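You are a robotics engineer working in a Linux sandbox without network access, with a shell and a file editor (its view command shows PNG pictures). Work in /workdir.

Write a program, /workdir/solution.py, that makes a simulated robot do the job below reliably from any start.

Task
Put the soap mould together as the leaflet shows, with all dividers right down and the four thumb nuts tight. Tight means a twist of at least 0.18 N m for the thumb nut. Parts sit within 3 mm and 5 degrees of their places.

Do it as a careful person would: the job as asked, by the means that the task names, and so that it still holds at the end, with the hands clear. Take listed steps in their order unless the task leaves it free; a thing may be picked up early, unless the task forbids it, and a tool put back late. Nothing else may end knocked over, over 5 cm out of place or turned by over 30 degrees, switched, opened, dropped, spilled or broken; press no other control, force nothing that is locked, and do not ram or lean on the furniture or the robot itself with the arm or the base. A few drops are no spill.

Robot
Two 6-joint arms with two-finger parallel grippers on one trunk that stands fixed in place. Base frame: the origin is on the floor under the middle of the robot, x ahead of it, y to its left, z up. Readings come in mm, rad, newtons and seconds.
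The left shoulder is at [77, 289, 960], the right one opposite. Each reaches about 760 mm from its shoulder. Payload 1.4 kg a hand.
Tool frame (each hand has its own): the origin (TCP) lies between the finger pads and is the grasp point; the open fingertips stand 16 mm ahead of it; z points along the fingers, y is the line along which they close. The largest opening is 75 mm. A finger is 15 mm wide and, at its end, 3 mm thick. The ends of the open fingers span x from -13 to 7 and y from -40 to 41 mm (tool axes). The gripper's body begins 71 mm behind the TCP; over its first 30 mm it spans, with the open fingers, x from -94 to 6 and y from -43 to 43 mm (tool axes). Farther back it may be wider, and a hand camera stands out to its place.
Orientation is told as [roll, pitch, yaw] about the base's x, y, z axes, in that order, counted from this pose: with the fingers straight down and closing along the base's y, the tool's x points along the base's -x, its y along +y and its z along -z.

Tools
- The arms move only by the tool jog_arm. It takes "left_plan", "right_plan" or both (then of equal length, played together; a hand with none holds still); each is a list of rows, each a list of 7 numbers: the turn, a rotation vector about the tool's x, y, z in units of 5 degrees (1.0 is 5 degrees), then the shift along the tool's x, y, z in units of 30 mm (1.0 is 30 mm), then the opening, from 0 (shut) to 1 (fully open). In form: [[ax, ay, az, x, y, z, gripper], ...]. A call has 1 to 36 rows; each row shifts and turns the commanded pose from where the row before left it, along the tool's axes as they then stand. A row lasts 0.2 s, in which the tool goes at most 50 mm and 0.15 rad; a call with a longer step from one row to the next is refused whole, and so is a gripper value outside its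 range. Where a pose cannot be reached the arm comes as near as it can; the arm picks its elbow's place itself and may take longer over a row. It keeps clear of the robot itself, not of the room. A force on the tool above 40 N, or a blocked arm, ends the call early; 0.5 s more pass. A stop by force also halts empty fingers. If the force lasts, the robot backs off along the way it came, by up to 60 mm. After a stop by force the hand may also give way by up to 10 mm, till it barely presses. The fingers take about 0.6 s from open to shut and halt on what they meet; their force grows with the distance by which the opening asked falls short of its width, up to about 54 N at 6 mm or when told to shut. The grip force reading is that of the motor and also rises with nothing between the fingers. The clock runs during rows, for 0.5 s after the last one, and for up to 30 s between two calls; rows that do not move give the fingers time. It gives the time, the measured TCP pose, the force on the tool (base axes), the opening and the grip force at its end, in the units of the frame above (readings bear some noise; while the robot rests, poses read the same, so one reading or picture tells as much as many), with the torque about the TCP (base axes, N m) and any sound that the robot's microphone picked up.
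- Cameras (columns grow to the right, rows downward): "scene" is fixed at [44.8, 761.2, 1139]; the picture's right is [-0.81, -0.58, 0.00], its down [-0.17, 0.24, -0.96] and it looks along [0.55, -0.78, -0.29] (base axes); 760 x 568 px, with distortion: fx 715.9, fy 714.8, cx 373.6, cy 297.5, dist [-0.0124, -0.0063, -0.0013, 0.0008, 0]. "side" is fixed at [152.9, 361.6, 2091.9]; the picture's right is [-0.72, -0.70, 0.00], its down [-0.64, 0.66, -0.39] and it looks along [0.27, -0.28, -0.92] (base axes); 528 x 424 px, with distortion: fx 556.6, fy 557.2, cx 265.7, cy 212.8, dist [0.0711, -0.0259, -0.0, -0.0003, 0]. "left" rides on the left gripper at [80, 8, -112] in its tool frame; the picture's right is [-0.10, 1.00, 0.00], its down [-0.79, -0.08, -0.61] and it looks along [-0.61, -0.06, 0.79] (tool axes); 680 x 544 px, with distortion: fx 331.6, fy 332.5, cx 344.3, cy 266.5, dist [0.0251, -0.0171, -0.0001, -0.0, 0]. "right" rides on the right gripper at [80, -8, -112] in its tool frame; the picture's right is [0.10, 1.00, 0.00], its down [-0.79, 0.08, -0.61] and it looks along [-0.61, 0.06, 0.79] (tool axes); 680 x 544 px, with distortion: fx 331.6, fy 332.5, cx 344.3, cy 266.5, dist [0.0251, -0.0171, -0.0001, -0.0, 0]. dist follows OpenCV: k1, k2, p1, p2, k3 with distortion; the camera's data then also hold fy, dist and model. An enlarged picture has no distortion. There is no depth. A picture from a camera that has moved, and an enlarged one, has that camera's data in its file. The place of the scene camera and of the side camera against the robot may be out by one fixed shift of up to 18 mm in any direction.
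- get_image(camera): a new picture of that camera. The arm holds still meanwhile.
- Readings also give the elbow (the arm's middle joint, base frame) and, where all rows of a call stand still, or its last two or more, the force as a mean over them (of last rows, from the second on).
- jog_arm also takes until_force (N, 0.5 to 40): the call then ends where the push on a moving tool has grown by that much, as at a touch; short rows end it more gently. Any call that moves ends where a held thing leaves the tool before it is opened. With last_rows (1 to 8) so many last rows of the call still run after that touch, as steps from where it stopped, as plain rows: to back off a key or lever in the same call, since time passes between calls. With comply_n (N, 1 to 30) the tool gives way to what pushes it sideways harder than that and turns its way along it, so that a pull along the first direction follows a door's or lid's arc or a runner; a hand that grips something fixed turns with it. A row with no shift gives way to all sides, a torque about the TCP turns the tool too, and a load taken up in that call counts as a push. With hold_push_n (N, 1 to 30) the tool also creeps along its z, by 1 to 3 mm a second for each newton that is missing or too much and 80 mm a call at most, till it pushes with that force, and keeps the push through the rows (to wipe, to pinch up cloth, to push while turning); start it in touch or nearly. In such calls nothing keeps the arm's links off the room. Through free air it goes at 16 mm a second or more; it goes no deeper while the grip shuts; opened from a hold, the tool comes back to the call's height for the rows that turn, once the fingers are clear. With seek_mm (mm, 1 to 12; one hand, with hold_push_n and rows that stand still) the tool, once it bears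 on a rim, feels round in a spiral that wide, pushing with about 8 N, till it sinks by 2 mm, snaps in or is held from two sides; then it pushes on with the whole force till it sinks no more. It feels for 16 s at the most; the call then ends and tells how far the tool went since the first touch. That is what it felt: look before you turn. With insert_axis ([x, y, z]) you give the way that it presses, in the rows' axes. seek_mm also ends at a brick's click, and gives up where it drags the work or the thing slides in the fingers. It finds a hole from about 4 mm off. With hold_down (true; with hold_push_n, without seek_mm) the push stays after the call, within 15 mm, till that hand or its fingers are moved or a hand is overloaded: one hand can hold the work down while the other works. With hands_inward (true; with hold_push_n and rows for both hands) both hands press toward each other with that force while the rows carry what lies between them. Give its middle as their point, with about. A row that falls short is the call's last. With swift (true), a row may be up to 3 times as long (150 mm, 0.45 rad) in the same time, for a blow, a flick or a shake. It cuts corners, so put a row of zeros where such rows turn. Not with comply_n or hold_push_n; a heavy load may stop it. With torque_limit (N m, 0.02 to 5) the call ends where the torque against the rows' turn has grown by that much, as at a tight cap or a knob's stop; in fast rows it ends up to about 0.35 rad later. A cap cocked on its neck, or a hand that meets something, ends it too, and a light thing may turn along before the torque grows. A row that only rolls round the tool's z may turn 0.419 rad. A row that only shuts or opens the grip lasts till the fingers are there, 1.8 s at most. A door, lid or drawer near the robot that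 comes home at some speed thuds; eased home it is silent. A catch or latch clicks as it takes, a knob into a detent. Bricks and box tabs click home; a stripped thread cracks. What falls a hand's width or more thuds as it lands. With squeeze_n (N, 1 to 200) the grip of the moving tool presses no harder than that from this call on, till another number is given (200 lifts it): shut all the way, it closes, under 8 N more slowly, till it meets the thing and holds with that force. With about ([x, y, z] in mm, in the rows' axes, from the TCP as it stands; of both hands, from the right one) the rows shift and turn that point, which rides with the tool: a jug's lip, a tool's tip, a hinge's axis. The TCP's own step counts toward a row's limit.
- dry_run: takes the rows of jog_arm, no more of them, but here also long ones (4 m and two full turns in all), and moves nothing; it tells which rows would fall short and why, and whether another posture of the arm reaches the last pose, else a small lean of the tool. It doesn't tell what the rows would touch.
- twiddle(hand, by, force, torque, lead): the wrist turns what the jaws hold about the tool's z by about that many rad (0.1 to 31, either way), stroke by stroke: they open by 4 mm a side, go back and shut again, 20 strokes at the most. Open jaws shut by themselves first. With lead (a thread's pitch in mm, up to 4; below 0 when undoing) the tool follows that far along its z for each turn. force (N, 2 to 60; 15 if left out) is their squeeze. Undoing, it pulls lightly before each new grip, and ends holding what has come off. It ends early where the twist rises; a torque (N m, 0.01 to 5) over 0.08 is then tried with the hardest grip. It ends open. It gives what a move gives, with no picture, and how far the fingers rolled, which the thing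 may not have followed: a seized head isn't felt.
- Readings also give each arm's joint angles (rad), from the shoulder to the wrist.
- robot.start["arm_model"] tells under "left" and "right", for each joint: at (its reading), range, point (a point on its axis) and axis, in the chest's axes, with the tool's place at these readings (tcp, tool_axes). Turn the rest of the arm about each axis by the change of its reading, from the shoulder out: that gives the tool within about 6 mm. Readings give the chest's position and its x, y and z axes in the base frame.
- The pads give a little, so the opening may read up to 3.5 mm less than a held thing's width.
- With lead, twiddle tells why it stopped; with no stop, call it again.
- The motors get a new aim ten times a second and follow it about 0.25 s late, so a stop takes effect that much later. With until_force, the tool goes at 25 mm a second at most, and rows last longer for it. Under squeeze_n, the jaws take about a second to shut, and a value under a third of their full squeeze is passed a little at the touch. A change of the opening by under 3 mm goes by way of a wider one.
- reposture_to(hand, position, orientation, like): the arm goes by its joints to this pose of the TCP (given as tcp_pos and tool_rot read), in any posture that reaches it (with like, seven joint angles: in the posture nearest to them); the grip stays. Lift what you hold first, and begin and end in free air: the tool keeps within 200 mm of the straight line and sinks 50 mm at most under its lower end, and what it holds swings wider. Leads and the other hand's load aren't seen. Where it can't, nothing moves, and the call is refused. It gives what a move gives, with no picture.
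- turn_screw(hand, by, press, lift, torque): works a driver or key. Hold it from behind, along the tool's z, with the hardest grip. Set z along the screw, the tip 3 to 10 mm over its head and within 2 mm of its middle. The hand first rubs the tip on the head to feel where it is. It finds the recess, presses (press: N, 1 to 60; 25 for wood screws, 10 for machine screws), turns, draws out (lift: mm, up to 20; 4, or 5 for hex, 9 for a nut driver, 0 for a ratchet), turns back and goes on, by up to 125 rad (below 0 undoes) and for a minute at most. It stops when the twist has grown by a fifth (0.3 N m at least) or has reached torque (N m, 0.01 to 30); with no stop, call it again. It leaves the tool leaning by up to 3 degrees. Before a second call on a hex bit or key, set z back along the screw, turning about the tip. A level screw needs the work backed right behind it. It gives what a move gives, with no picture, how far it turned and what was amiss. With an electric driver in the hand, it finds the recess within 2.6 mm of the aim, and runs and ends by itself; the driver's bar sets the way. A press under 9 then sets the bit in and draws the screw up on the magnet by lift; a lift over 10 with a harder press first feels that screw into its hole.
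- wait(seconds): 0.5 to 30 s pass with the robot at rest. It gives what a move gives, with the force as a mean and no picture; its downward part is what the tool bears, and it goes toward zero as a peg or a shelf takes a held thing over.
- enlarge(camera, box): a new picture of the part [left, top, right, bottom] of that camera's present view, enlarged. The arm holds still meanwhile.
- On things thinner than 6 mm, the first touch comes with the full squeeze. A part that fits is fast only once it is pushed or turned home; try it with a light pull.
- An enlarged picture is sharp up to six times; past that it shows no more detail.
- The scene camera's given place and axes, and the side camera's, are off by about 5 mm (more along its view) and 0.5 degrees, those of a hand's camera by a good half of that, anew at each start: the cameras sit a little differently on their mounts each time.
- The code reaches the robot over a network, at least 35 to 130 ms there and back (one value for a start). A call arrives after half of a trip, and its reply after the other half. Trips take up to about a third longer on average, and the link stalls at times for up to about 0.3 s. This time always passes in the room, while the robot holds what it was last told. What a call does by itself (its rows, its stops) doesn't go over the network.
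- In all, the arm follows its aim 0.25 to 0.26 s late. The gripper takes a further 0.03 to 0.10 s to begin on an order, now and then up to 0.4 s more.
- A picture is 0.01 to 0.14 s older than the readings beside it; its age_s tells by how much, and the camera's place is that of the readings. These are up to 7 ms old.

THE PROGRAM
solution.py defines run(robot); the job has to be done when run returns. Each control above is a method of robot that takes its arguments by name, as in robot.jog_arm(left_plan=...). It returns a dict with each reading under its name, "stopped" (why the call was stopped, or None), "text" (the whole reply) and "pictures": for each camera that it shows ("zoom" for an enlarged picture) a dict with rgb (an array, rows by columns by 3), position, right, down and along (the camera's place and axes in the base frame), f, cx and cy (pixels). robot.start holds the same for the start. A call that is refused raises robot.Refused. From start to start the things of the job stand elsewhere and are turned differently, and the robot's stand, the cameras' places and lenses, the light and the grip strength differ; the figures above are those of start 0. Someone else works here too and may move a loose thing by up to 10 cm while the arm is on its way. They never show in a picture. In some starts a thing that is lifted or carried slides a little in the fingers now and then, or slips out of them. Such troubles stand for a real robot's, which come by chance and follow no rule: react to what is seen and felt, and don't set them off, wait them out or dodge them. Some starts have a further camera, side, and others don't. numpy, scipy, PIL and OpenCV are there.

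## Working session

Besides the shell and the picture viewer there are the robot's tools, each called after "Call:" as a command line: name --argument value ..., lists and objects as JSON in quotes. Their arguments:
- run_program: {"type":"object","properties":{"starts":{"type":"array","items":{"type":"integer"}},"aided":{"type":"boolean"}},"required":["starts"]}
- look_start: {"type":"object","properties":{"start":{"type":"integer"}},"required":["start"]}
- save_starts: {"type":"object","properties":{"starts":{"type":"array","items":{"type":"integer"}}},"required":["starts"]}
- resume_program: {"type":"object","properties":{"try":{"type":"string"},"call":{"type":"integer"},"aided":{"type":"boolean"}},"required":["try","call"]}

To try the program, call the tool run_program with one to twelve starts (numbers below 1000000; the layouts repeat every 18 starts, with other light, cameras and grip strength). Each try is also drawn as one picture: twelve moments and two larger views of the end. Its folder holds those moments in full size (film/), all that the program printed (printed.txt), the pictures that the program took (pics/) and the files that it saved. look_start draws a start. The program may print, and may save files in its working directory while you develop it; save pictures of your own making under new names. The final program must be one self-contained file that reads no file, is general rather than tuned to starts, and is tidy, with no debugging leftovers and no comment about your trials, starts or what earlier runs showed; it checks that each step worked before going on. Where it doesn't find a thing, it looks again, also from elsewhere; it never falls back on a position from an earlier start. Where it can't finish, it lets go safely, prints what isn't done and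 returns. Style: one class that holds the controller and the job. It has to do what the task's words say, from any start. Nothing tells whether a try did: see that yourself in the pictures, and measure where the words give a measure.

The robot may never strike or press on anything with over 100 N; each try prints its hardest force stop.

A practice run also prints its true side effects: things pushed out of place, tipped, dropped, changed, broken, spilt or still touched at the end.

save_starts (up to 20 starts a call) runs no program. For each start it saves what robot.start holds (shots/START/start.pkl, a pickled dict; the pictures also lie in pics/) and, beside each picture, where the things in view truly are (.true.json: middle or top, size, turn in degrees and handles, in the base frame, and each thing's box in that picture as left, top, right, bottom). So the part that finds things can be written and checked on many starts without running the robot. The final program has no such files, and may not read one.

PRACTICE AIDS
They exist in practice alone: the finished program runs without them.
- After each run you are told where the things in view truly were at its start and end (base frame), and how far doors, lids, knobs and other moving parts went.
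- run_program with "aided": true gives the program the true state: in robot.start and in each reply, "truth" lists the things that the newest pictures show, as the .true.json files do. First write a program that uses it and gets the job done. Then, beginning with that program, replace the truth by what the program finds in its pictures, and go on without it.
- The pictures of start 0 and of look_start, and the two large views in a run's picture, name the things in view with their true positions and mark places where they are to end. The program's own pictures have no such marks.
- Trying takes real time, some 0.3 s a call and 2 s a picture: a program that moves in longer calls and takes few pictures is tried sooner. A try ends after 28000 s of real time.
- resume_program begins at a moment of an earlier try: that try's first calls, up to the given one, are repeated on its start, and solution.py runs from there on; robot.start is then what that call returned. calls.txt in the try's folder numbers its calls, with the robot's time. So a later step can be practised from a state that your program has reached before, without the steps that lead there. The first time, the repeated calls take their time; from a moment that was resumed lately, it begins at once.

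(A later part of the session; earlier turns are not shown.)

```bash
cd /workdir && cat src/10_geometry* src/20_state*
```

```text
"""Puts the soap mould together with two soft arms and their hand cameras.

One Kalman filter holds the errors of both arms and the poses of all parts. Every picture
refines it by fitting the parts' known edges, so that the hands can be placed relative to the
parts far better than their readings allow. Lengths are in mm and angles in rad.
"""
import contextlib
import itertools

import cv2
import numpy as np
from scipy.linalg import block_diag
from scipy.spatial import ConvexHull, KDTree
from scipy.spatial.transform import Rotation

X, Y, Z = np.eye(3)
PIVOT = np.array([450.0, 0.0, 780.0])  # small motions are written as twists about this point


class Record:
    """A plain bundle of named values."""

    def __init__(self, **values):
        vars(self).update(values)


TUNE = Record(sample=1.5, px=0.3, mm=0.2, dilate=1.0, extra=1.0, final=1.6)
# ---------------------------------------------------------------------------- rigid motions

def turn(axis, angle):
    x, y, z = axis
    cross = np.array([[0, -z, y], [z, 0, -x], [-y, x, 0]])
    return np.eye(3) + np.sin(angle) * cross + (1 - np.cos(angle)) * cross @ cross


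def frame(position=(0, 0, 0), rotation=np.eye(3)):
    pose = np.eye(4)
    pose[:3, :3], pose[:3, 3] = rotation, position
    return pose


def inverse(pose):
    return frame(-pose[:3, :3].T @ pose[:3, 3], pose[:3, :3].T)


def carry(pose, points):
    return np.asarray(points) @ pose[:3, :3].T + pose[:3, 3]


def shifted(pose, by):
    return frame(by) @ pose


def stepped(pose, step):
    """The pose after a shift and a turn, both given in its own axes."""
    return pose @ frame(step[:3], Rotation.from_rotvec(step[3:]).as_matrix())


def step_between(start, end):
    change = inverse(start) @ end
    return np.r_[change[:3, 3], Rotation.from_matrix(change[:3, :3]).as_rotvec()]


def twist_of_step(pose):
    """The matrix that turns a small step in the pose's own axes into a twist."""
    rotation = pose[:3, :3]
    lever = np.cross(pose[:3, 3] - PIVOT, rotation.T).T
    return np.block([[rotation, lever], [np.zeros((3, 3)), rotation]])


def unit(vectors):
    return vectors / (np.linalg.norm(vectors, axis=-1, keepdims=True) + 1e-12)


def heading(pose):
    return np.arctan2(pose[1, 0], pose[0, 0])


def wrapped(angle, period=2 * np.pi):
    return (angle + period / 2) % period - period / 2


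# ---------------------------------------------------------------------------- the arms

DOWN = np.diag([-1.0, 1.0, -1.0])  # the tool's axes at roll = pitch = yaw = 0
WRIST_TO_TCP = np.array([44.0, 0.0, 166.3])
UPPER_ARM, FOREARM, WRIST = 264.0, np.array([245.0, 0.0, 60.0]), 74.0
JOINTS = [0, 1, 3, 4, 5, 6]  # the readings that belong to moving joints
LOWEST = np.array([-2.58, -1.535, 0.42, -1.535, 0.035, -2.059])
HIGHEST = np.array([3.0, 2.059, 3.05, 1.535, 3.106, 2.059])
LINK_MASSES = np.array([1.47, 0.98, 0.47, 0.4, 0.9])
STIFFNESS = np.array([80, 80, 80, 10, 10, 10]) * 1000.0  # N mm per rad
LAG = np.array([[5.5, 22, 12, 13, 13, 12], [-5.5, -31, -18, -11, -13, -12]]) / 1000  # forth, back
WOBBLE = np.array([1.0, 1.2, 1.5, 2.0, 2.0, 2.0]) / 1000
STEP = np.array([0.9, 0.6, 0.6, 1.0, 1.5, 2.0]) / 1000  # smaller moves aren't worth making
LEVERS = np.array([420, 420, 330, 260, 240, 240])  # about how far each joint moves hand and load
OPENING = 75.0

# How the joints may leave the straight way after its start and before its end: raised, or at random.
DETOURS = np.vstack([np.array(sorted(itertools.product((0, 0.1, 0.2, 0.35), repeat=2), key=sum))[..., None]
                     * [0, -1, 0, 1, 0, 0],
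                     np.random.default_rng(0).random((120, 2, 3)) @ [[0, -0.6, 0, 0.6, 0, 0], [0, -0.7, 0.7, 0, 0, 0],
                                                                     [-0.4, 0, 0, 0, 0, -0.4]]])


def tool_pose(position, roll_pitch_yaw):
    return frame(position, Rotation.from_euler('xyz', roll_pitch_yaw).as_matrix() @ DOWN)


def chain(side, q):
    """The tool's pose and each joint's point and axis; side is 1 on the left, -1 on the right."""
    swing = turn(Z, -side * q[0])
    pitched = swing @ turn(Y, q[1] + q[2] + q[3] - np.pi)
    rolled = pitched @ turn(X, side * (q[4] - np.pi / 2))
    root = np.array([60.0, 300.0 * side, 960.0])
    shoulder = root + 20 * swing[:, 0]
    elbow = shoulder + swing @ turn(Y, q[1]) @ (UPPER_ARM * Z)
    wrist = elbow + swing @ turn(Y, q[1] + q[2] - np.pi / 2) @ FOREARM
    hand = wrist - WRIST * pitched[:, 2]
    rotation = rolled @ turn(Z, side * q[5]) @ DOWN
    points = np.array([root, shoulder, elbow, wrist, hand, hand])
    axes = np.array([-side * Z, *[swing[:, 1]] * 3, side * pitched[:, 0], side * rolled[:, 2]])
    return frame(hand + rotation @ WRIST_TO_TCP, rotation), points, axes


def joints_for(side, pose):
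    """The joint angles for a pose or an array of poses; NaN where the arm is too short."""
    hand = pose[..., :3, 3] - pose[..., :3, :3] @ WRIST_TO_TCP - [60, 300 * side, 960]
    x, y, z = np.moveaxis(hand, -1, 0)
    east, north, up = np.moveaxis(pose[..., :3, :3] @ DOWN, (-2, -1), (0, 1))
    swing = np.arctan2(y, x)
    ahead, across = (np.cos(swing) * a + np.sin(swing) * b for a, b in ((east, north), (north, -east)))
    pitch, roll = np.arctan2(ahead[2], up[2]), np.arcsin(np.clip(-across[2], -1, 1))
    out, height = np.hypot(x, y) - 20 + WRIST * np.sin(pitch), z + WRIST * np.cos(pitch)
    span, forearm = np.hypot(out, height), np.linalg.norm(FOREARM)
    span = np.where((150 < span) & (span < UPPER_ARM + forearm), span, np.nan)
    bend = np.arccos((span ** 2 - UPPER_ARM ** 2 - forearm ** 2) / (2 * UPPER_ARM * forearm))
    shoulder = np.arctan2(out, height) - np.arctan2(forearm * np.sin(bend),
                                                    UPPER_ARM + forearm * np.cos(bend))
    elbow = bend + np.arctan2(FOREARM[2], FOREARM[0])
    return np.stack([-side * swing, shoulder, elbow, pitch + np.pi - shoulder - elbow,
                     side * roll + np.pi / 2, side * np.arctan2(across[0], across[1])], -1)


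def jacobian(points, axes, about):
    return np.vstack([np.cross(axes, about - points).T, axes.T])


def gravity_torques(pose, points, axes):
    centres = np.vstack([(points[1:4] + points[2:5]) / 2, points[4], carry(pose, [-44, 0, -100])])
    weights = -9.81e-3 * LINK_MASSES[:, None] * Z
    return np.array([0.0] + [axes[j] @ np.cross(centres[j - 1:] - points[j], weights[j - 1:]).sum(0)
                             for j in range(1, 6)])


def friction_scale(side, q):
    """The shoulder's friction grows with the weight that it bears."""
    return np.r_[1, (gravity_torques(*chain(side, q))[1] + 2) / 12.2, np.ones(4)]


def corners(low, high):
    return np.array(list(itertools.product(*zip(low, high))), float)


def finger_piece(*levels):
    return np.array([(x, y, z) for z, back, thickness in levels
                     for x in (back, 7) for y in (0, thickness)], float)


# Convex pieces in the tool's axes; a finger's y counts outward from its pad.
FINGER = [finger_piece((16, -8, 3), (0, -17, 5)), finger_piece((0, -17, 5), (-30, -46, 16)),
          finger_piece((-30, -46, 16), (-58, -94, 24), (-71, -94, 24))]
PALM = corners((-94, -48, -101), (7, 48, -66))
MOTOR = corners((-80, -32, -250), (-10, 32, -101))
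CAMERA = corners((64, -26, -150), (116, 26, -106))
FINGER_PLANES, BODY_PLANES = ([np.unique(ConvexHull(piece).equations.round(6), axis=0) for piece in group]
                              for group in (FINGER, (PALM, MOTOR, CAMERA)))


def distance(points, pieces):
    """About how far the nearest of the points is from convex pieces given by their planes."""
    return min((points @ planes[:, :3].T + planes[:, 3]).max(1).min(initial=999) for planes in pieces)


def box_distance(points, boxes):
    return np.maximum(boxes[:, :1] - points, points - boxes[:, 1:]).max(2).min(initial=999)


def between(start, end, share):
    """The pose that lies this share of the straight way from start to end."""
    return stepped(start, share * step_between(start, end))


def eased(count):
    """Shares of a way that begin and end gently."""
    return (1 - np.cos(np.linspace(0, np.pi, int(np.ceil(count)) + 2)[1:])) / 2


# ---------------------------------------------------------------------------- the kit

TABLE, BOARD, PLATE = 740.0, 746.0, 15.5  # heights of table and board, thickness of the base
STUDS = np.array([(121, 82), (-121, 82), (-121, -82), (121, -82)], float)
STUD_TOP, WALL_TOP, DIVIDER_TOP = 49.5, 40.0, 56.0  # above the base
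PEGS = [(along + a * spacing, across + b * (thickness / 2 + 5.5))
        for along, across, spacing, thickness in [(-295, -20, 82, 5), (-295, 40, 82, 12),
                                                  (-295, 100, 82, 12), (-240, -100, 42.5, 5),
                                                  (240, -100, 42.5, 5)]
        for a in (-1, 1) for b in (-1, 1)]
WEIGHTS = {'end': 1.0, 'side': 0.55, 'long divider': 0.6, 'short divider': 0.3, 'nut': 0.15}  # N

# In the board's axes (x to the right, y away from the robot): the leaflet's easel and the wall.
LEAFLET = np.array([(x, 155 + 0.72 * z, z) for x in range(-235, 226, 10) for z in range(0, 271, 10)])
WALL = 570.0

# Mean and spread of (log brightness, log red/green, log blue/green) against the board's colour.
COLOURS = {
    'board': ((-0.08, 0, 0), (0.24, 0.028, 0.035)),
    'table': ((0.3, 0.08, -0.01), (0.22, 0.025, 0.03)),
    'white': ((0.45, 0.04, 0.05), (0.24, 0.03, 0.04)),
    'pine': ((-0.1, 0.28, -0.31), (0.32, 0.05, 0.08)),
    'brown': ((-0.7, 0.41, -0.33), (0.28, 0.07, 0.11)),
    'teal': ((0.05, -0.26, 0.05), (0.28, 0.07, 0.04)),
    'black': ((-1.05, 0.13, -0.07), (0.35, 0.05, 0.06)),
    'brass': ((-0.4, 0.22, -0.75), (0.35, 0.08, 0.2)),
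    'steel': ((-0.15, 0.18, -0.15), (0.4, 0.06, 0.09))}
CLASSES = list(COLOURS)


def prism_edges(outline, low, high, bevel, axes=np.eye(3)):
    """Edges as (start, end, one face's normal, the other's, bevel) of an extruded outline."""
    outline = np.c_[outline, np.zeros(len(outline))]
    normals = unit(np.cross(np.roll(outline, -1, 0) - outline, Z))
    edges = []
    for i, (start, end) in enumerate(zip(outline, np.roll(outline, -1, 0))):
        edges.append((start + high * Z, end + high * Z, normals[i], Z))
        edges.append((start + low * Z, end + low * Z, normals[i], -Z))
        if np.cross(normals[i - 1], normals[i])[2] > 0:
            edges.append((start + low * Z, start + high * Z, normals[i - 1], normals[i]))
    return [(*(axes @ vector for vector in edge), bevel) for edge in edges]


def mark_edges(outline, height, way=1):
    """The edges of a patch (or, running clockwise, of a hole) in a face that looks up or down."""
    outline = np.c_[outline, np.full(len(outline), height)]
    return [(start, end, way * Z, way * Z, 0) for start, end in zip(outline, np.roll(outline, -1, 0))]


def rod_edges(radius, centre, low, high):
    return prism_edges(circle(radius, centre, 12), low, high, 0)[2::3]


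def circle(radius, centre=(0, 0), count=16):
    angles = np.arange(count) * 2 * np.pi / count
    return centre + radius * (1 + 3.3 / count ** 2) * np.c_[np.cos(angles), np.sin(angles)]


def oblong(length, width, notches=()):
    """The outline of a rectangle with notches (place, width, depth) in its +y side."""
    a, b = length / 2, width / 2
    outline = [(-a, -b), (a, -b), (a, b)]
    for x, gap, depth in sorted(notches, reverse=True):
        outline += [(x + gap / 2, b), (x + gap / 2, b - depth), (x - gap / 2, b - depth),
                    (x - gap / 2, b)]
    return np.array(outline + [(-a, b)])


def box_skin(low, high, spacing):
    """Points all over the surface of a box."""
    steps = [np.linspace(a, b, int(np.ceil((b - a) / spacing)) + 1) for a, b in zip(low, high)]
    grid = np.stack(np.meshgrid(*steps), -1).reshape(-1, 3)
    return grid[((grid == low) | (grid == high)).any(1)]


def make_shape(painted, boxes, bounds):
    """A part's model: samples along its coloured edges, boxes that fill it and a box around it."""
    rows = []
    for colour, edges in painted:
        for start, end, first, second, bevel in edges:
            length = np.linalg.norm(end - start)
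            count = int(np.clip(round(length / 3), 1, 70))
            spread = ((np.arange(count) + 0.5) / count - 0.5) * max(0.3, 1 - 2 / length)
            centres = (start + end) / 2 + spread[:, None] * (end - start)
            centres -= bevel * (first + second) / (1 + first @ second)
            same = np.r_[unit(end - start), first, second, bevel, CLASSES.index(colour), len(rows)]
            rows.append(np.c_[centres, np.tile(same, (count, 1))])
    rows, bounds = np.vstack(rows), np.array(bounds, float)
    facing = (rows[:, 6:9] * rows[:, 9:12]).sum(1)
    return Record(colour=painted[0][0], centres=rows[:, :3], along=rows[:, 3:6], first=rows[:, 6:9],
                  second=rows[:, 9:12], bevel=rows[:, 12], colours=rows[:, 13].astype(int),
                  segments=rows[:, 14], mark=facing > 0.999, sharp=facing < 0.5, boxes=np.array(boxes, float),
                  bounds=bounds, size=bounds[1] - bounds[0], corners=corners(*bounds),
                  skin=box_skin(*bounds, 5))


def bar_shape(colour, length, width, depth, notches, bevel, axes=np.eye(3), holes=()):
    a, b, c = length / 2, width / 2, depth / 2
    cuts = [-a] + [x + way * gap / 2 for x, gap, _ in sorted(notches) for way in (-1, 1)] + [a]
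    boxes = [((-a, -b, -c), (a, b - notches[0][2], c))]
    boxes += [((start, -b, -c), (end, b, c)) for start, end in zip(cuts[::2], cuts[1::2])]
    turned = np.sort(np.array([((-a, -b, -c), (a, b, c)), *boxes]) @ axes.T, 1)
    edges = prism_edges(oblong(length, width, notches), -c, c, bevel, axes)
    for x, way in itertools.product(holes, (1, -1)):
        edges += mark_edges(circle(3.8, (x, 0), 8)[::-1], way * c, way)
    return make_shape([(colour, edges)], turned[1:], turned[0])


def kit_shapes():
    """Bars have x along them, z upward and their grooves in the +y face."""
    plate, board = ((-140, -100, -PLATE), (140, 100, 0)), ((-430, -140, -6), (430, 140, 0))
    studs = [((x - 2.2, y - 2.2, 0), (x + 2.2, y + 2.2, STUD_TOP)) for x, y in STUDS]
    rods = [edge for stud in STUDS for size in ((3, 3, 37), (2.85, 40, 48.5))
            for edge in rod_edges(size[0], stud, *size[1:])]
    pegs = [((x - 6, y - 5, 0), (x + 6, y + 5, 18)) for x, y in PEGS]
    knob = [((-a, -b, -3.7), (a, b, 8.5)) for a, b in ((11.8, 4.5), (8.9, 8.9), (4.5, 11.8))]
    shapes = {
        'board': make_shape([('board', prism_edges(oblong(860, 280), -6, 0, 1))], [board, *pegs], board),
        'base': make_shape([('pine', prism_edges(oblong(280, 200), -PLATE, 0, 1.3)),
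                            ('white', mark_edges(oblong(218, 107.2), 0.5)), ('steel', rods)],
                           [plate, *studs], plate),
        'end': bar_shape('brown', 190, 22, 40, [(-60.6, 13.1, 6), (0, 6, 6), (60.6, 13.1, 6)], 0.6,
                         holes=(-82, 82)),
        'side': bar_shape('pine', 231, 12, 40, [(-37.5, 6, 5), (37.5, 6, 5)], 0.5),
< truncated lines 323-393 >
... joints_for(1, tool_pose((300, 330, 1000), np.radians((0, -10, 0))))


def hand_gap(points, width):
    """The gap between points, given in the tool's axes, and a hand that is open this wide."""
    near = points[np.all((points > (-150, -110, -290)) & (points < (160, 110, 60)), 1)]
    low = near[near[:, 2] > -110]
    return min(distance(near, BODY_PLANES),
               distance(np.c_[low[:, 0], abs(low[:, 1]) - width / 2, low[:, 2]], FINGER_PLANES))


def hand_skin(width):
    """Points all over a hand that is open this wide."""
    finger = np.vstack([np.linspace(a, b, 5) for piece in FINGER for a, b in itertools.combinations(piece, 2)])
    finger = np.unique((finger / 2).round() * 2, axis=0) + width / 2 * Y
    return np.vstack([finger, finger * [1, -1, 1], *[box_skin(box[0], box[-1], 20) for box in (PALM, MOTOR, CAMERA)]])


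def nut_holds():
    for about, lean in itertools.product(SYMMETRIES['nut'], np.radians(np.arange(-180, 180, 15))):
        room = (7.5 if np.cos(lean) > 0 else 4.5) - 8 * abs(np.sin(lean))  # under the fingertips
        beyond = np.clip(room / max(abs(np.cos(lean)), 0.1), 3, 6.5)
        pad = about @ frame(2.5 * Z, turn(Y, lean) @ DOWN) @ frame((beyond - 8) * Z)
        yield pad, 25, 2 * min(abs(lean + 0.26), abs(abs(lean) - np.pi) + 0.5)


def bar_holds(kind):
    shape = SHAPES[kind]
    places = {'end': (0, 18, 36, 80), 'side': (0, 18, 56, 76, 98), 'long divider': (0, 18, 58, 80),
              'short divider': (0, 26, 34)}[kind]
    for quarter, along, half, lean, depth in itertools.product(
            range(4), sorted({way * x for x in places for way in (1, -1)}), (0, 1),
            np.radians(np.arange(-48, 49, 12)), (13, 7, 2, -4)):
        width, height = shape.size[[1 + quarter % 2, 2 - quarter % 2]]
        if min(0, height - 15) <= depth < height - 8:
            pad = frame(rotation=turn(X, quarter * np.pi / 2)) @ frame(
                (along, 0, height / 2 - depth), turn(Y, lean) @ turn(Z, half * np.pi) @ DOWN)
            if distance(carry(inverse(pad), shape.skin[::7]) + 8 * Z, BODY_PLANES) > 6:
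                yield pad, width, abs(along) / 50 + 1.5 * abs(lean) + (13 - depth) ** 2 / 80


def holds_of(kind):
    """The ways to hold a part, as the tool's poses in the part's axes.

    Where the arm is too short for a bar, the hand comes at it rolled about the bar's length.
    """
    pads, widths, costs = map(np.array, zip(*(nut_holds() if kind == 'nut' else bar_holds(kind))))
    rolls = np.radians(np.arange(-42, 43, 6) if kind != 'nut' else [0])
    rolled = np.repeat(pads[:, None], len(rolls), 1)
    rolled[..., :3, :3] = np.array([turn(X, roll) for roll in rolls]) @ rolled[..., :3, :3]
    return Record(tools=pads @ frame(-8 * Z), rolled=rolled @ frame(-8 * Z), rolls=rolls,
                  widths=widths, costs=costs)


HOLDS = {kind: holds_of(kind) for kind in PLACES}
REGRIP = 2.0  # the cost of putting a part down on its way, against that of awkward holds


def resting(kind, x, y, floor, angle=0.0, lying=0):
    """The poses in which a part may rest on a level face, the likeliest first."""
    if kind == 'nut':
        turns = [np.eye(3), turn(X, np.pi)]
        turns += [turn(Z, k * np.pi / 4) @ turn(X, tilt) for tilt in (0.76, np.pi / 2) for k in range(8)]
    else:
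        turns = [turn(Z, angle) @ turn(X, (lying + half) * np.pi / 2) for half in (0, 2)]
    return [frame((x, y, floor - (SHAPES[kind].corners @ each[2]).min()), each) for each in turns]


def cheapest(costs, count):
    """The indices of the lowest finite costs in an array."""
    order = np.argsort(costs, axis=None)[:count]
    order = order[np.isfinite(costs.flat[order])]
    return order if costs.ndim == 1 else zip(*np.unravel_index(order, costs.shape))


# ---------------------------------------------------------------------------- pictures

CELL, PLAN_CORNER, PLAN_CELLS = 2.5, np.array([200.0, -640.0]), (272, 512)  # the table from above


def colour_features(rgb):
    logs = np.log(np.asarray(rgb, np.float32) + 4)
    return np.stack([logs.mean(-1), logs[..., 0] - logs[..., 1], logs[..., 2] - logs[..., 1]], -1)


def likeness(features, classes, shade=1.0):
    """How well colour features suit the given classes, from 0 to 1; shade excuses darkness."""
    means, spreads = np.array(list(COLOURS.values()), np.float32).transpose(1, 0, 2)
    misses = (features - means[classes]) / spreads[classes]
    misses[misses[..., 0] < 0] /= np.float32([shade, shade ** 0.5, shade ** 0.5])
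    return np.exp(-0.2 * np.square(misses).sum(-1))


def pixels(view, camera_points):
    depth = np.maximum(camera_points[..., 2:], 1)
    return camera_points[..., :2] / depth * view.focal + view.centre


def sample(image, places, border=cv2.BORDER_REPLICATE):
    """The image's values at a 2-D array of pixel places."""
    return cv2.remap(image, places.astype(np.float32), None, cv2.INTER_LINEAR, borderMode=border)


def contour(shape, eye):
    """A shape's edge points as seen from eye, their outward normals and which of them show."""
    sight = unit(eye - shape.centres)
    first, second = (sight * shape.first).sum(1), (sight * shape.second).sum(1)
    middle, outward = unit(shape.first + shape.second), unit(np.cross(shape.along, sight))
    outward *= np.where((outward * middle).sum(1) < 0, -1, 1)[:, None]
    outward[shape.mark] = np.cross(shape.along[shape.mark], Z)
    outline = (first > 0) != (second > 0)
    crease = (first > 0.12) & (second > 0.12) & (shape.mark | shape.sharp)
    points = shape.centres + shape.bevel[:, None] * np.where(outline[:, None], outward, middle)
    return points, outward, outline, crease


def hidden(points, eye, solids):
    """Which of the points lie behind one of the solids, each given as (pose, boxes)."""
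    behind = np.zeros(len(points), bool)
    for pose, boxes in solids:
        back = inverse(pose)
        local = carry(back, points).astype(np.float32)
        slowness = 1 / (unit(carry(back, eye) - local) + 1e-7).astype(np.float32)
        near = (boxes[:, :1].astype(np.float32) + 0.3 - local) * slowness
        far = (boxes[:, 1:].astype(np.float32) - 0.3 - local) * slowness
        enter, leave = np.minimum(near, far).max(2), np.maximum(near, far).min(2)
        behind |= ((enter < leave) & (leave > 0.5)).any(0)
    return behind



def footprint(length, width, angle, radius):
    """A rectangle's share of each cell of a square patch of the plan."""
    x, y = np.mgrid[-radius:radius + 1, -radius:radius + 1] * CELL
    along, across = x * np.cos(angle) + y * np.sin(angle), y * np.cos(angle) - x * np.sin(angle)
    inside = np.minimum(length / 2 - abs(along), width / 2 - abs(across))
    return np.clip(inside / CELL + 0.5, 0, 1).astype(np.float32)


def correlate(plan, weights):
    return cv2.filter2D(plan, -1, weights / weights.sum(), borderType=cv2.BORDER_CONSTANT)


def peaks(rate, angles, count, apart):
    """The best (score, x, y, angle), no two close together; rate gives an angle's plan of scores."""
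    best, turned, found = np.full(PLAN_CELLS, -1, np.float32), np.zeros(PLAN_CELLS), []
    for angle in angles:
        scores = rate(angle)
        turned[scores > best] = angle
        best = np.maximum(best, scores)
    for _ in range(count):
        cell = np.unravel_index(best.argmax(), best.shape)
        angle = turned[cell]
        found.append((best[cell], *(PLAN_CORNER + CELL * np.array(cell)), angle))
        near = cv2.boxPoints((tuple(map(float, cell[::-1])), (apart[1] / CELL, apart[0] / CELL),
                              -np.degrees(angle)))
        cv2.fillConvexPoly(best, near.round().astype(np.int32), -1)
    return found


class Setback(Exception):
    """A step that did not go as planned."""


class MouldAssembler:
    """The controller and the job."""

    def __init__(self, robot):
        self.robot = robot
        self.cov = np.zeros((0, 0))
        self.nodes, self.parts = [], []
        self.left, self.right = self.arms = [self.new_arm('left', 1), self.new_arm('right', -1)]
        self.read(robot.start)
        for arm in self.arms:
            arm.aim = arm.q
        self.ground = self.new_node('table', None, frame(PIVOT), [40, 40, 0.3, 5e-4, 5e-4, 0.1])
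        self.board, self.base = self.new_part('board'), self.new_part('base')
        self.searches = self.drawings = 0
        self.kit = [self.new_part(kind) for kind, places in PLACES.items() for _ in places]

    # ------------------------------------------------------------------------ the estimate

    def new_node(self, name, parent, pose, spread, **more):
        """Adds something to the filter whose pose is kept relative to its parent."""
        at = slice(len(self.cov), len(self.cov) + len(spread))
        self.cov = block_diag(self.cov, np.diag(np.square(spread)))
        self.nodes.append(Record(at=at, name=name, parent=parent, T=pose, **more))
        return self.nodes[-1]

    def new_arm(self, name, side):
        """An arm's errors: per joint an offset, sag, play and a passing wobble, and one shift."""
        start = self.robot.start
        tool = tool_pose(start[name + '_tcp_pos'], start[name + '_tool_rot'])
        spread = np.r_[[0.02] * 3, [0.05] * 3, [0.001, 0.003, 0.004, 0.004, 0.003, 0.001],
                       [0.002] * 6, WOBBLE, [10] * 3]
        arm = self.new_node(name, None, tool, spread, side=side, errors=np.zeros(27), q=None,
                            aim=None, opening=OPENING, slack=np.zeros(6), lag=LAG.copy(),
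                            holding=None, anchored=False, tint=np.array([4.9, 0, -0.1]))
        arm.errors[7:10] = 0.001, 0.004, 0.004
        picture = start['pictures'][name]
        axes = np.array([picture['right'], picture['down'], picture['along']]).T
        mount = inverse(tool) @ frame(picture['position'], Rotation.from_matrix(axes).as_matrix())
        arm.camera = self.new_node(name + ' camera', arm, mount, [2] * 3 + [0.005] * 3,
                                   focal=picture['f'], frame=np.array(picture['rgb'].shape[1::-1]),
                                   centre=np.array([picture['cx'], picture['cy']]))
        return arm

    def new_part(self, kind):
        self.parts.append(self.new_node(kind, self.ground, frame(), np.ones(6), shape=SHAPES[kind],
                                        known=False, doubted=False, place=None, done=False, evidence=0))
        return self.parts[-1]

    def read(self, reply):
        """Takes over the readings of a reply."""
        self.reply = reply
        for arm in self.arms:
            arm.width = reply[arm.name + '_gripper_width']
            self.sense(arm, np.array(reply[arm.name + '_joint angles'])[JOINTS],
                       tool_pose(reply[arm.name + '_tcp_pos'], reply[arm.name + '_tool_rot']))

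    def sense(self, arm, q, tool):
        """Sets an arm's joint readings from rough ones and the finer reading of its tool."""
        pose, points, axes = chain(arm.side, q)
        weights = np.r_[[7.0] * 3, [1000.0] * 3]
        rows = weights[:, None] * jacobian(points, axes, pose[:3, 3])
        miss = weights * (step_between(pose, tool).reshape(2, 3) @ pose[:3, :3].T).ravel()
        q = q + np.linalg.solve(rows.T @ rows + np.eye(6) / 0.0015 ** 2, rows.T @ miss)
        if arm.q is not None:
            arm.slack = np.clip(arm.slack + (q - arm.q) / 0.003, -1, 1)
            self.age_wobble(arm, np.linalg.norm(q - arm.q))
        arm.q = q
        self.refresh(arm)

    def age_wobble(self, arm, travel):
        keep = np.exp(-travel / 0.5)
        at = np.arange(18, 24) + arm.at.start
        arm.errors[18:24] *= keep
        self.cov[at] *= keep
        self.cov[:, at] *= keep
        self.cov[at, at] += (1 - keep ** 2) * WOBBLE ** 2

    def bend(self, arm, q, slack):
        """The matrix that turns an arm's errors into what its joints truly are off by."""
        torques = gravity_torques(*chain(arm.side, q))
        return np.hstack([np.eye(6), np.diag(torques), np.diag(slack), np.eye(6), np.zeros((6, 3))])

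    def refresh(self, arm):
        bend = self.bend(arm, arm.q, arm.slack)
        arm.true_q = arm.q + bend @ arm.errors
        pose, points, axes = chain(arm.side, arm.true_q)
        shift = arm.errors[24:]
        arm.T, arm.links = shifted(pose, shift), points + shift
        arm.twist = jacobian(arm.links, axes, PIVOT) @ bend
        arm.twist[:3, 24:] = np.eye(3)

    def pose(self, node):
        return np.eye(4) if node is None else self.pose(node.parent) @ node.T

    def twist(self, node):
        """How the node's pose changes with the filter's state."""
        if node is None:
            return np.zeros((6, len(self.cov)))
        result = self.twist(node.parent)
        if node.at is not None:
            result[:, node.at] += node.twist if node in self.arms else twist_of_step(self.pose(node))
        return result

    def attach(self, node, parent, turned=np.eye(4)):
        """Lets the node ride with another parent from now on, perhaps with other axes."""
        pose = self.pose(node) @ turned
        change = np.eye(len(self.cov))
        change[node.at] = np.linalg.solve(twist_of_step(pose), self.twist(node) - self.twist(parent))
        self.cov = change @ self.cov @ change.T
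        node.parent, node.T = parent, inverse(self.pose(parent)) @ pose

    def put(self, node, parent, pose, spread):
        """Forgets all about the node and starts over from this pose."""
        self.cov[node.at] = 0
        self.cov[:, node.at] = 0
        node.parent, node.T = parent, inverse(self.pose(parent)) @ pose
        self.loosen(node, spread)

    def loosen(self, node, spread):
        self.cov[node.at, node.at] += np.diag(np.square(spread))

    def snapshot(self):
        return self.cov.copy(), [(node, node.errors if node in self.arms else node.T)
                                 for node in self.nodes]

    def restore(self, snapshot, change=None):
        """Returns to a snapshot, with its state changed by the given vector."""
        self.cov = snapshot[0].copy()
        change = np.zeros(len(self.cov)) if change is None else change
        for node, value in snapshot[1]:
            if node in self.arms:
                node.errors = value + change[node.at]
                self.refresh(node)
            else:
                node.T = stepped(value, change[node.at])

    def impose(self, node, reference, wanted, spread):
        """Tells the filter that the node lies at this pose on the reference, within the spread."""
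        pose = self.pose(node)
        rows = np.linalg.solve(twist_of_step(pose), self.twist(node) - self.twist(reference))
        gain = self.cov @ rows.T @ np.linalg.inv(rows @ self.cov @ rows.T + np.diag(np.square(spread)))
        self.restore(self.snapshot(), gain @ step_between(pose, self.pose(reference) @ wanted))
        self.cov -= gain @ rows @ self.cov

    def relative(self, node, reference):
        return inverse(self.pose(reference)) @ self.pose(node)
```

```bash
cd /workdir && sed -n 318,398p src/10_geometry.py
```

```text
                            ('white', mark_edges(oblong(218, 107.2), 0.5)), ('steel', rods)],
                           [plate, *studs], plate),
        'end': bar_shape('brown', 190, 22, 40, [(-60.6, 13.1, 6), (0, 6, 6), (60.6, 13.1, 6)], 0.6,
                         holes=(-82, 82)),
        'side': bar_shape('pine', 231, 12, 40, [(-37.5, 6, 5), (37.5, 6, 5)], 0.5),
        'long divider': bar_shape('white', 231, 56, 5, [(-37.5, 6, 28), (37.5, 6, 28)], 0.4,
                                  turn(X, np.pi / 2)),
        'short divider': bar_shape('teal', 118, 56, 5, [(0, 6.1, 29)], 0.4, turn(X, -np.pi / 2)),
        'nut': make_shape([('black', prism_edges(circle(12.75, count=20), -3.7, 8.5, 0)
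                            + mark_edges(circle(3.15, count=8)[::-1], 8.5)),
                           ('brass', prism_edges(circle(8), -8.5, -3.7, 0))],
                          [*knob, ((-6, -6, -8.5), (6, 6, 0))], ((-13, -13, -8.5), (13, 13, 8.5)))}
    for name in ('board', 'base'):
        shapes[name].skin = np.vstack([box_skin(*box, 6) for box in shapes[name].boxes[1:]])
    nut = shapes['nut']
    nut.corners = np.vstack([np.c_[circle(radius, count=10), np.full(10, height)]
                             for radius, height in ((12.5, 8.5), (12.5, -3.7), (7.8, -8.5))])
    nut.skin = np.vstack([nut.corners, 8.5 * Z])
    for name, shape in shapes.items():  # the edges by which a part differs from itself turned over
        shape.flip = frame(4.8 * Z * (name == 'nut'), turn(X, np.pi))
        shape.detail = KDTree(shape.centres).query(carry(shape.flip, shape.centres))[0] > 2.2
    return shapes


SHAPES = kit_shapes()

# The leaflet's order, with each part's places on the base.
PLACES = {
    'end': [frame((121 * way, 0, 20), turn(Z, way * np.pi / 2)) for way in (1, -1)],
    'side': [frame((0, -60.4, 20)), frame((0, 60.4, 20), turn(Z, np.pi))],
    'long divider': [frame((0, 0, 28))],
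    'short divider': [frame((37.5 * way, 0, 28), turn(Z, np.pi / 2)) for way in (1, -1)],
    'nut': [frame((x, y, WALL_TOP + 8.5)) for x, y in STUDS]}
GUIDES = {'side': 'end', 'long divider': 'end', 'short divider': 'side'}


def stage(gate, lifts, along=0.0, matters=(0, 0, 0)):
    """A step of a part's way in.

    It names the height of an edge on which the part may catch, how high each of its two feet is to
    be over that edge, a shift along the part, and which errors (see BIASES) would make it catch.
    """
    return Record(gate=gate, lifts=np.add(gate, lifts), along=along, matters=np.array(matters))


# Long bars go in one foot first; between grooves, that foot then makes room for the other.
BETWEEN_ENDS = [stage(WALL_TOP, (9, 18), -1.3), stage(WALL_TOP, (-6, 3), -1.3, (0, 1, 0)),
                stage(WALL_TOP, (-14, -6), 1.3, (0, 0, 1))]
STAGES = {
    'end': [stage(STUD_TOP, (9, 18)), stage(STUD_TOP, (-6, 3), 0, (1, 1, 0)),
            stage(STUD_TOP, (-14, -6), 0, (0.5, 0, 1))],
    'side': BETWEEN_ENDS, 'long divider': BETWEEN_ENDS,
    'short divider': [stage(DIVIDER_TOP, (9, 9)), stage(DIVIDER_TOP, (-7, -7), 0, (1, 0, 0)),
                      stage(WALL_TOP, (-7, -7), 0, (0, 0.7, 0.7)), stage(28, (-7, -7), 0, (0, 0.7, 0.7))],
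    'nut': [stage(STUD_TOP - WALL_TOP, (9, 9)), stage(STUD_TOP - WALL_TOP, (-7, -7), 0, (1, 0.7, 0.7))]}
SLIDES = [(5, 0, 0), (-5, 0, 0), (0, 5, 0), (0, -5, 0), (0, 0, 0.1), (0, 0, -0.1)]  # in the fingers
NUT_OPENING, TIGHT = 37.0, 0.29  # mm; N m, well over the least twist that counts as tight
# Errors that the pictures may have about a bar: along it, and across it at either foot.
BIASES = np.random.default_rng(0).standard_t(5, (1500, 3)) @ [[0.8, 0, 0], [0, 0.8, 0.8], [0, 0.4, -0.4]]
PATIENCE = 25  # setbacks
SEARCH_ORDER = ['short divider', 'long divider', 'side', 'end', 'nut']

SYMMETRIES = {kind: [frame(rotation=turn(axis, 2 * np.pi * k / count)) for k in range(count)]
              for kind, axis, count in [('end', Y, 2), ('side', Y, 2), ('long divider', Z, 2),
                                        ('short divider', Z, 2), ('nut', Z, 18)]}

# Joint readings, alike for both arms, from which the hands look over the table.
OUTLOOKS = [joints_for(1, tool_pose(position, np.radians(angles))) for position, angles in [
    ((330, 130, 1040), (0, -15, -15)), ((370, 110, 970), (-15, -12, 25)),
    ((420, 370, 1020), (0, -20, 10)), ((290, 360, 1000), (0, 5, 35)),
    ((380, 190, 960), (0, -5, -60)), ((400, 250, 990), (-12, -12, 50))]]
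SEARCHES = [(0, 1, 2, 3), (4, 5, 2, 0)]
MEETINGS = np.array([tool_pose(position, np.radians(angles)) for position in itertools.product(
    (330, 400), (-70, 0, 70), (930,)) for angles in itertools.product(
    range(-80, 81, 20), range(-80, 81, 20), range(-100, 101, 25))])  # where a hand offers a part
PARKED = joints_for(1, tool_pose((300, 330, 1000), np.radians((0, -10, 0))))


def hand_gap(points, width):
    """The gap between points, given in the tool's axes, and a hand that is open this wide."""
    near = points[np.all((points > (-150, -110, -290)) & (points < (160, 110, 60)), 1)]
```

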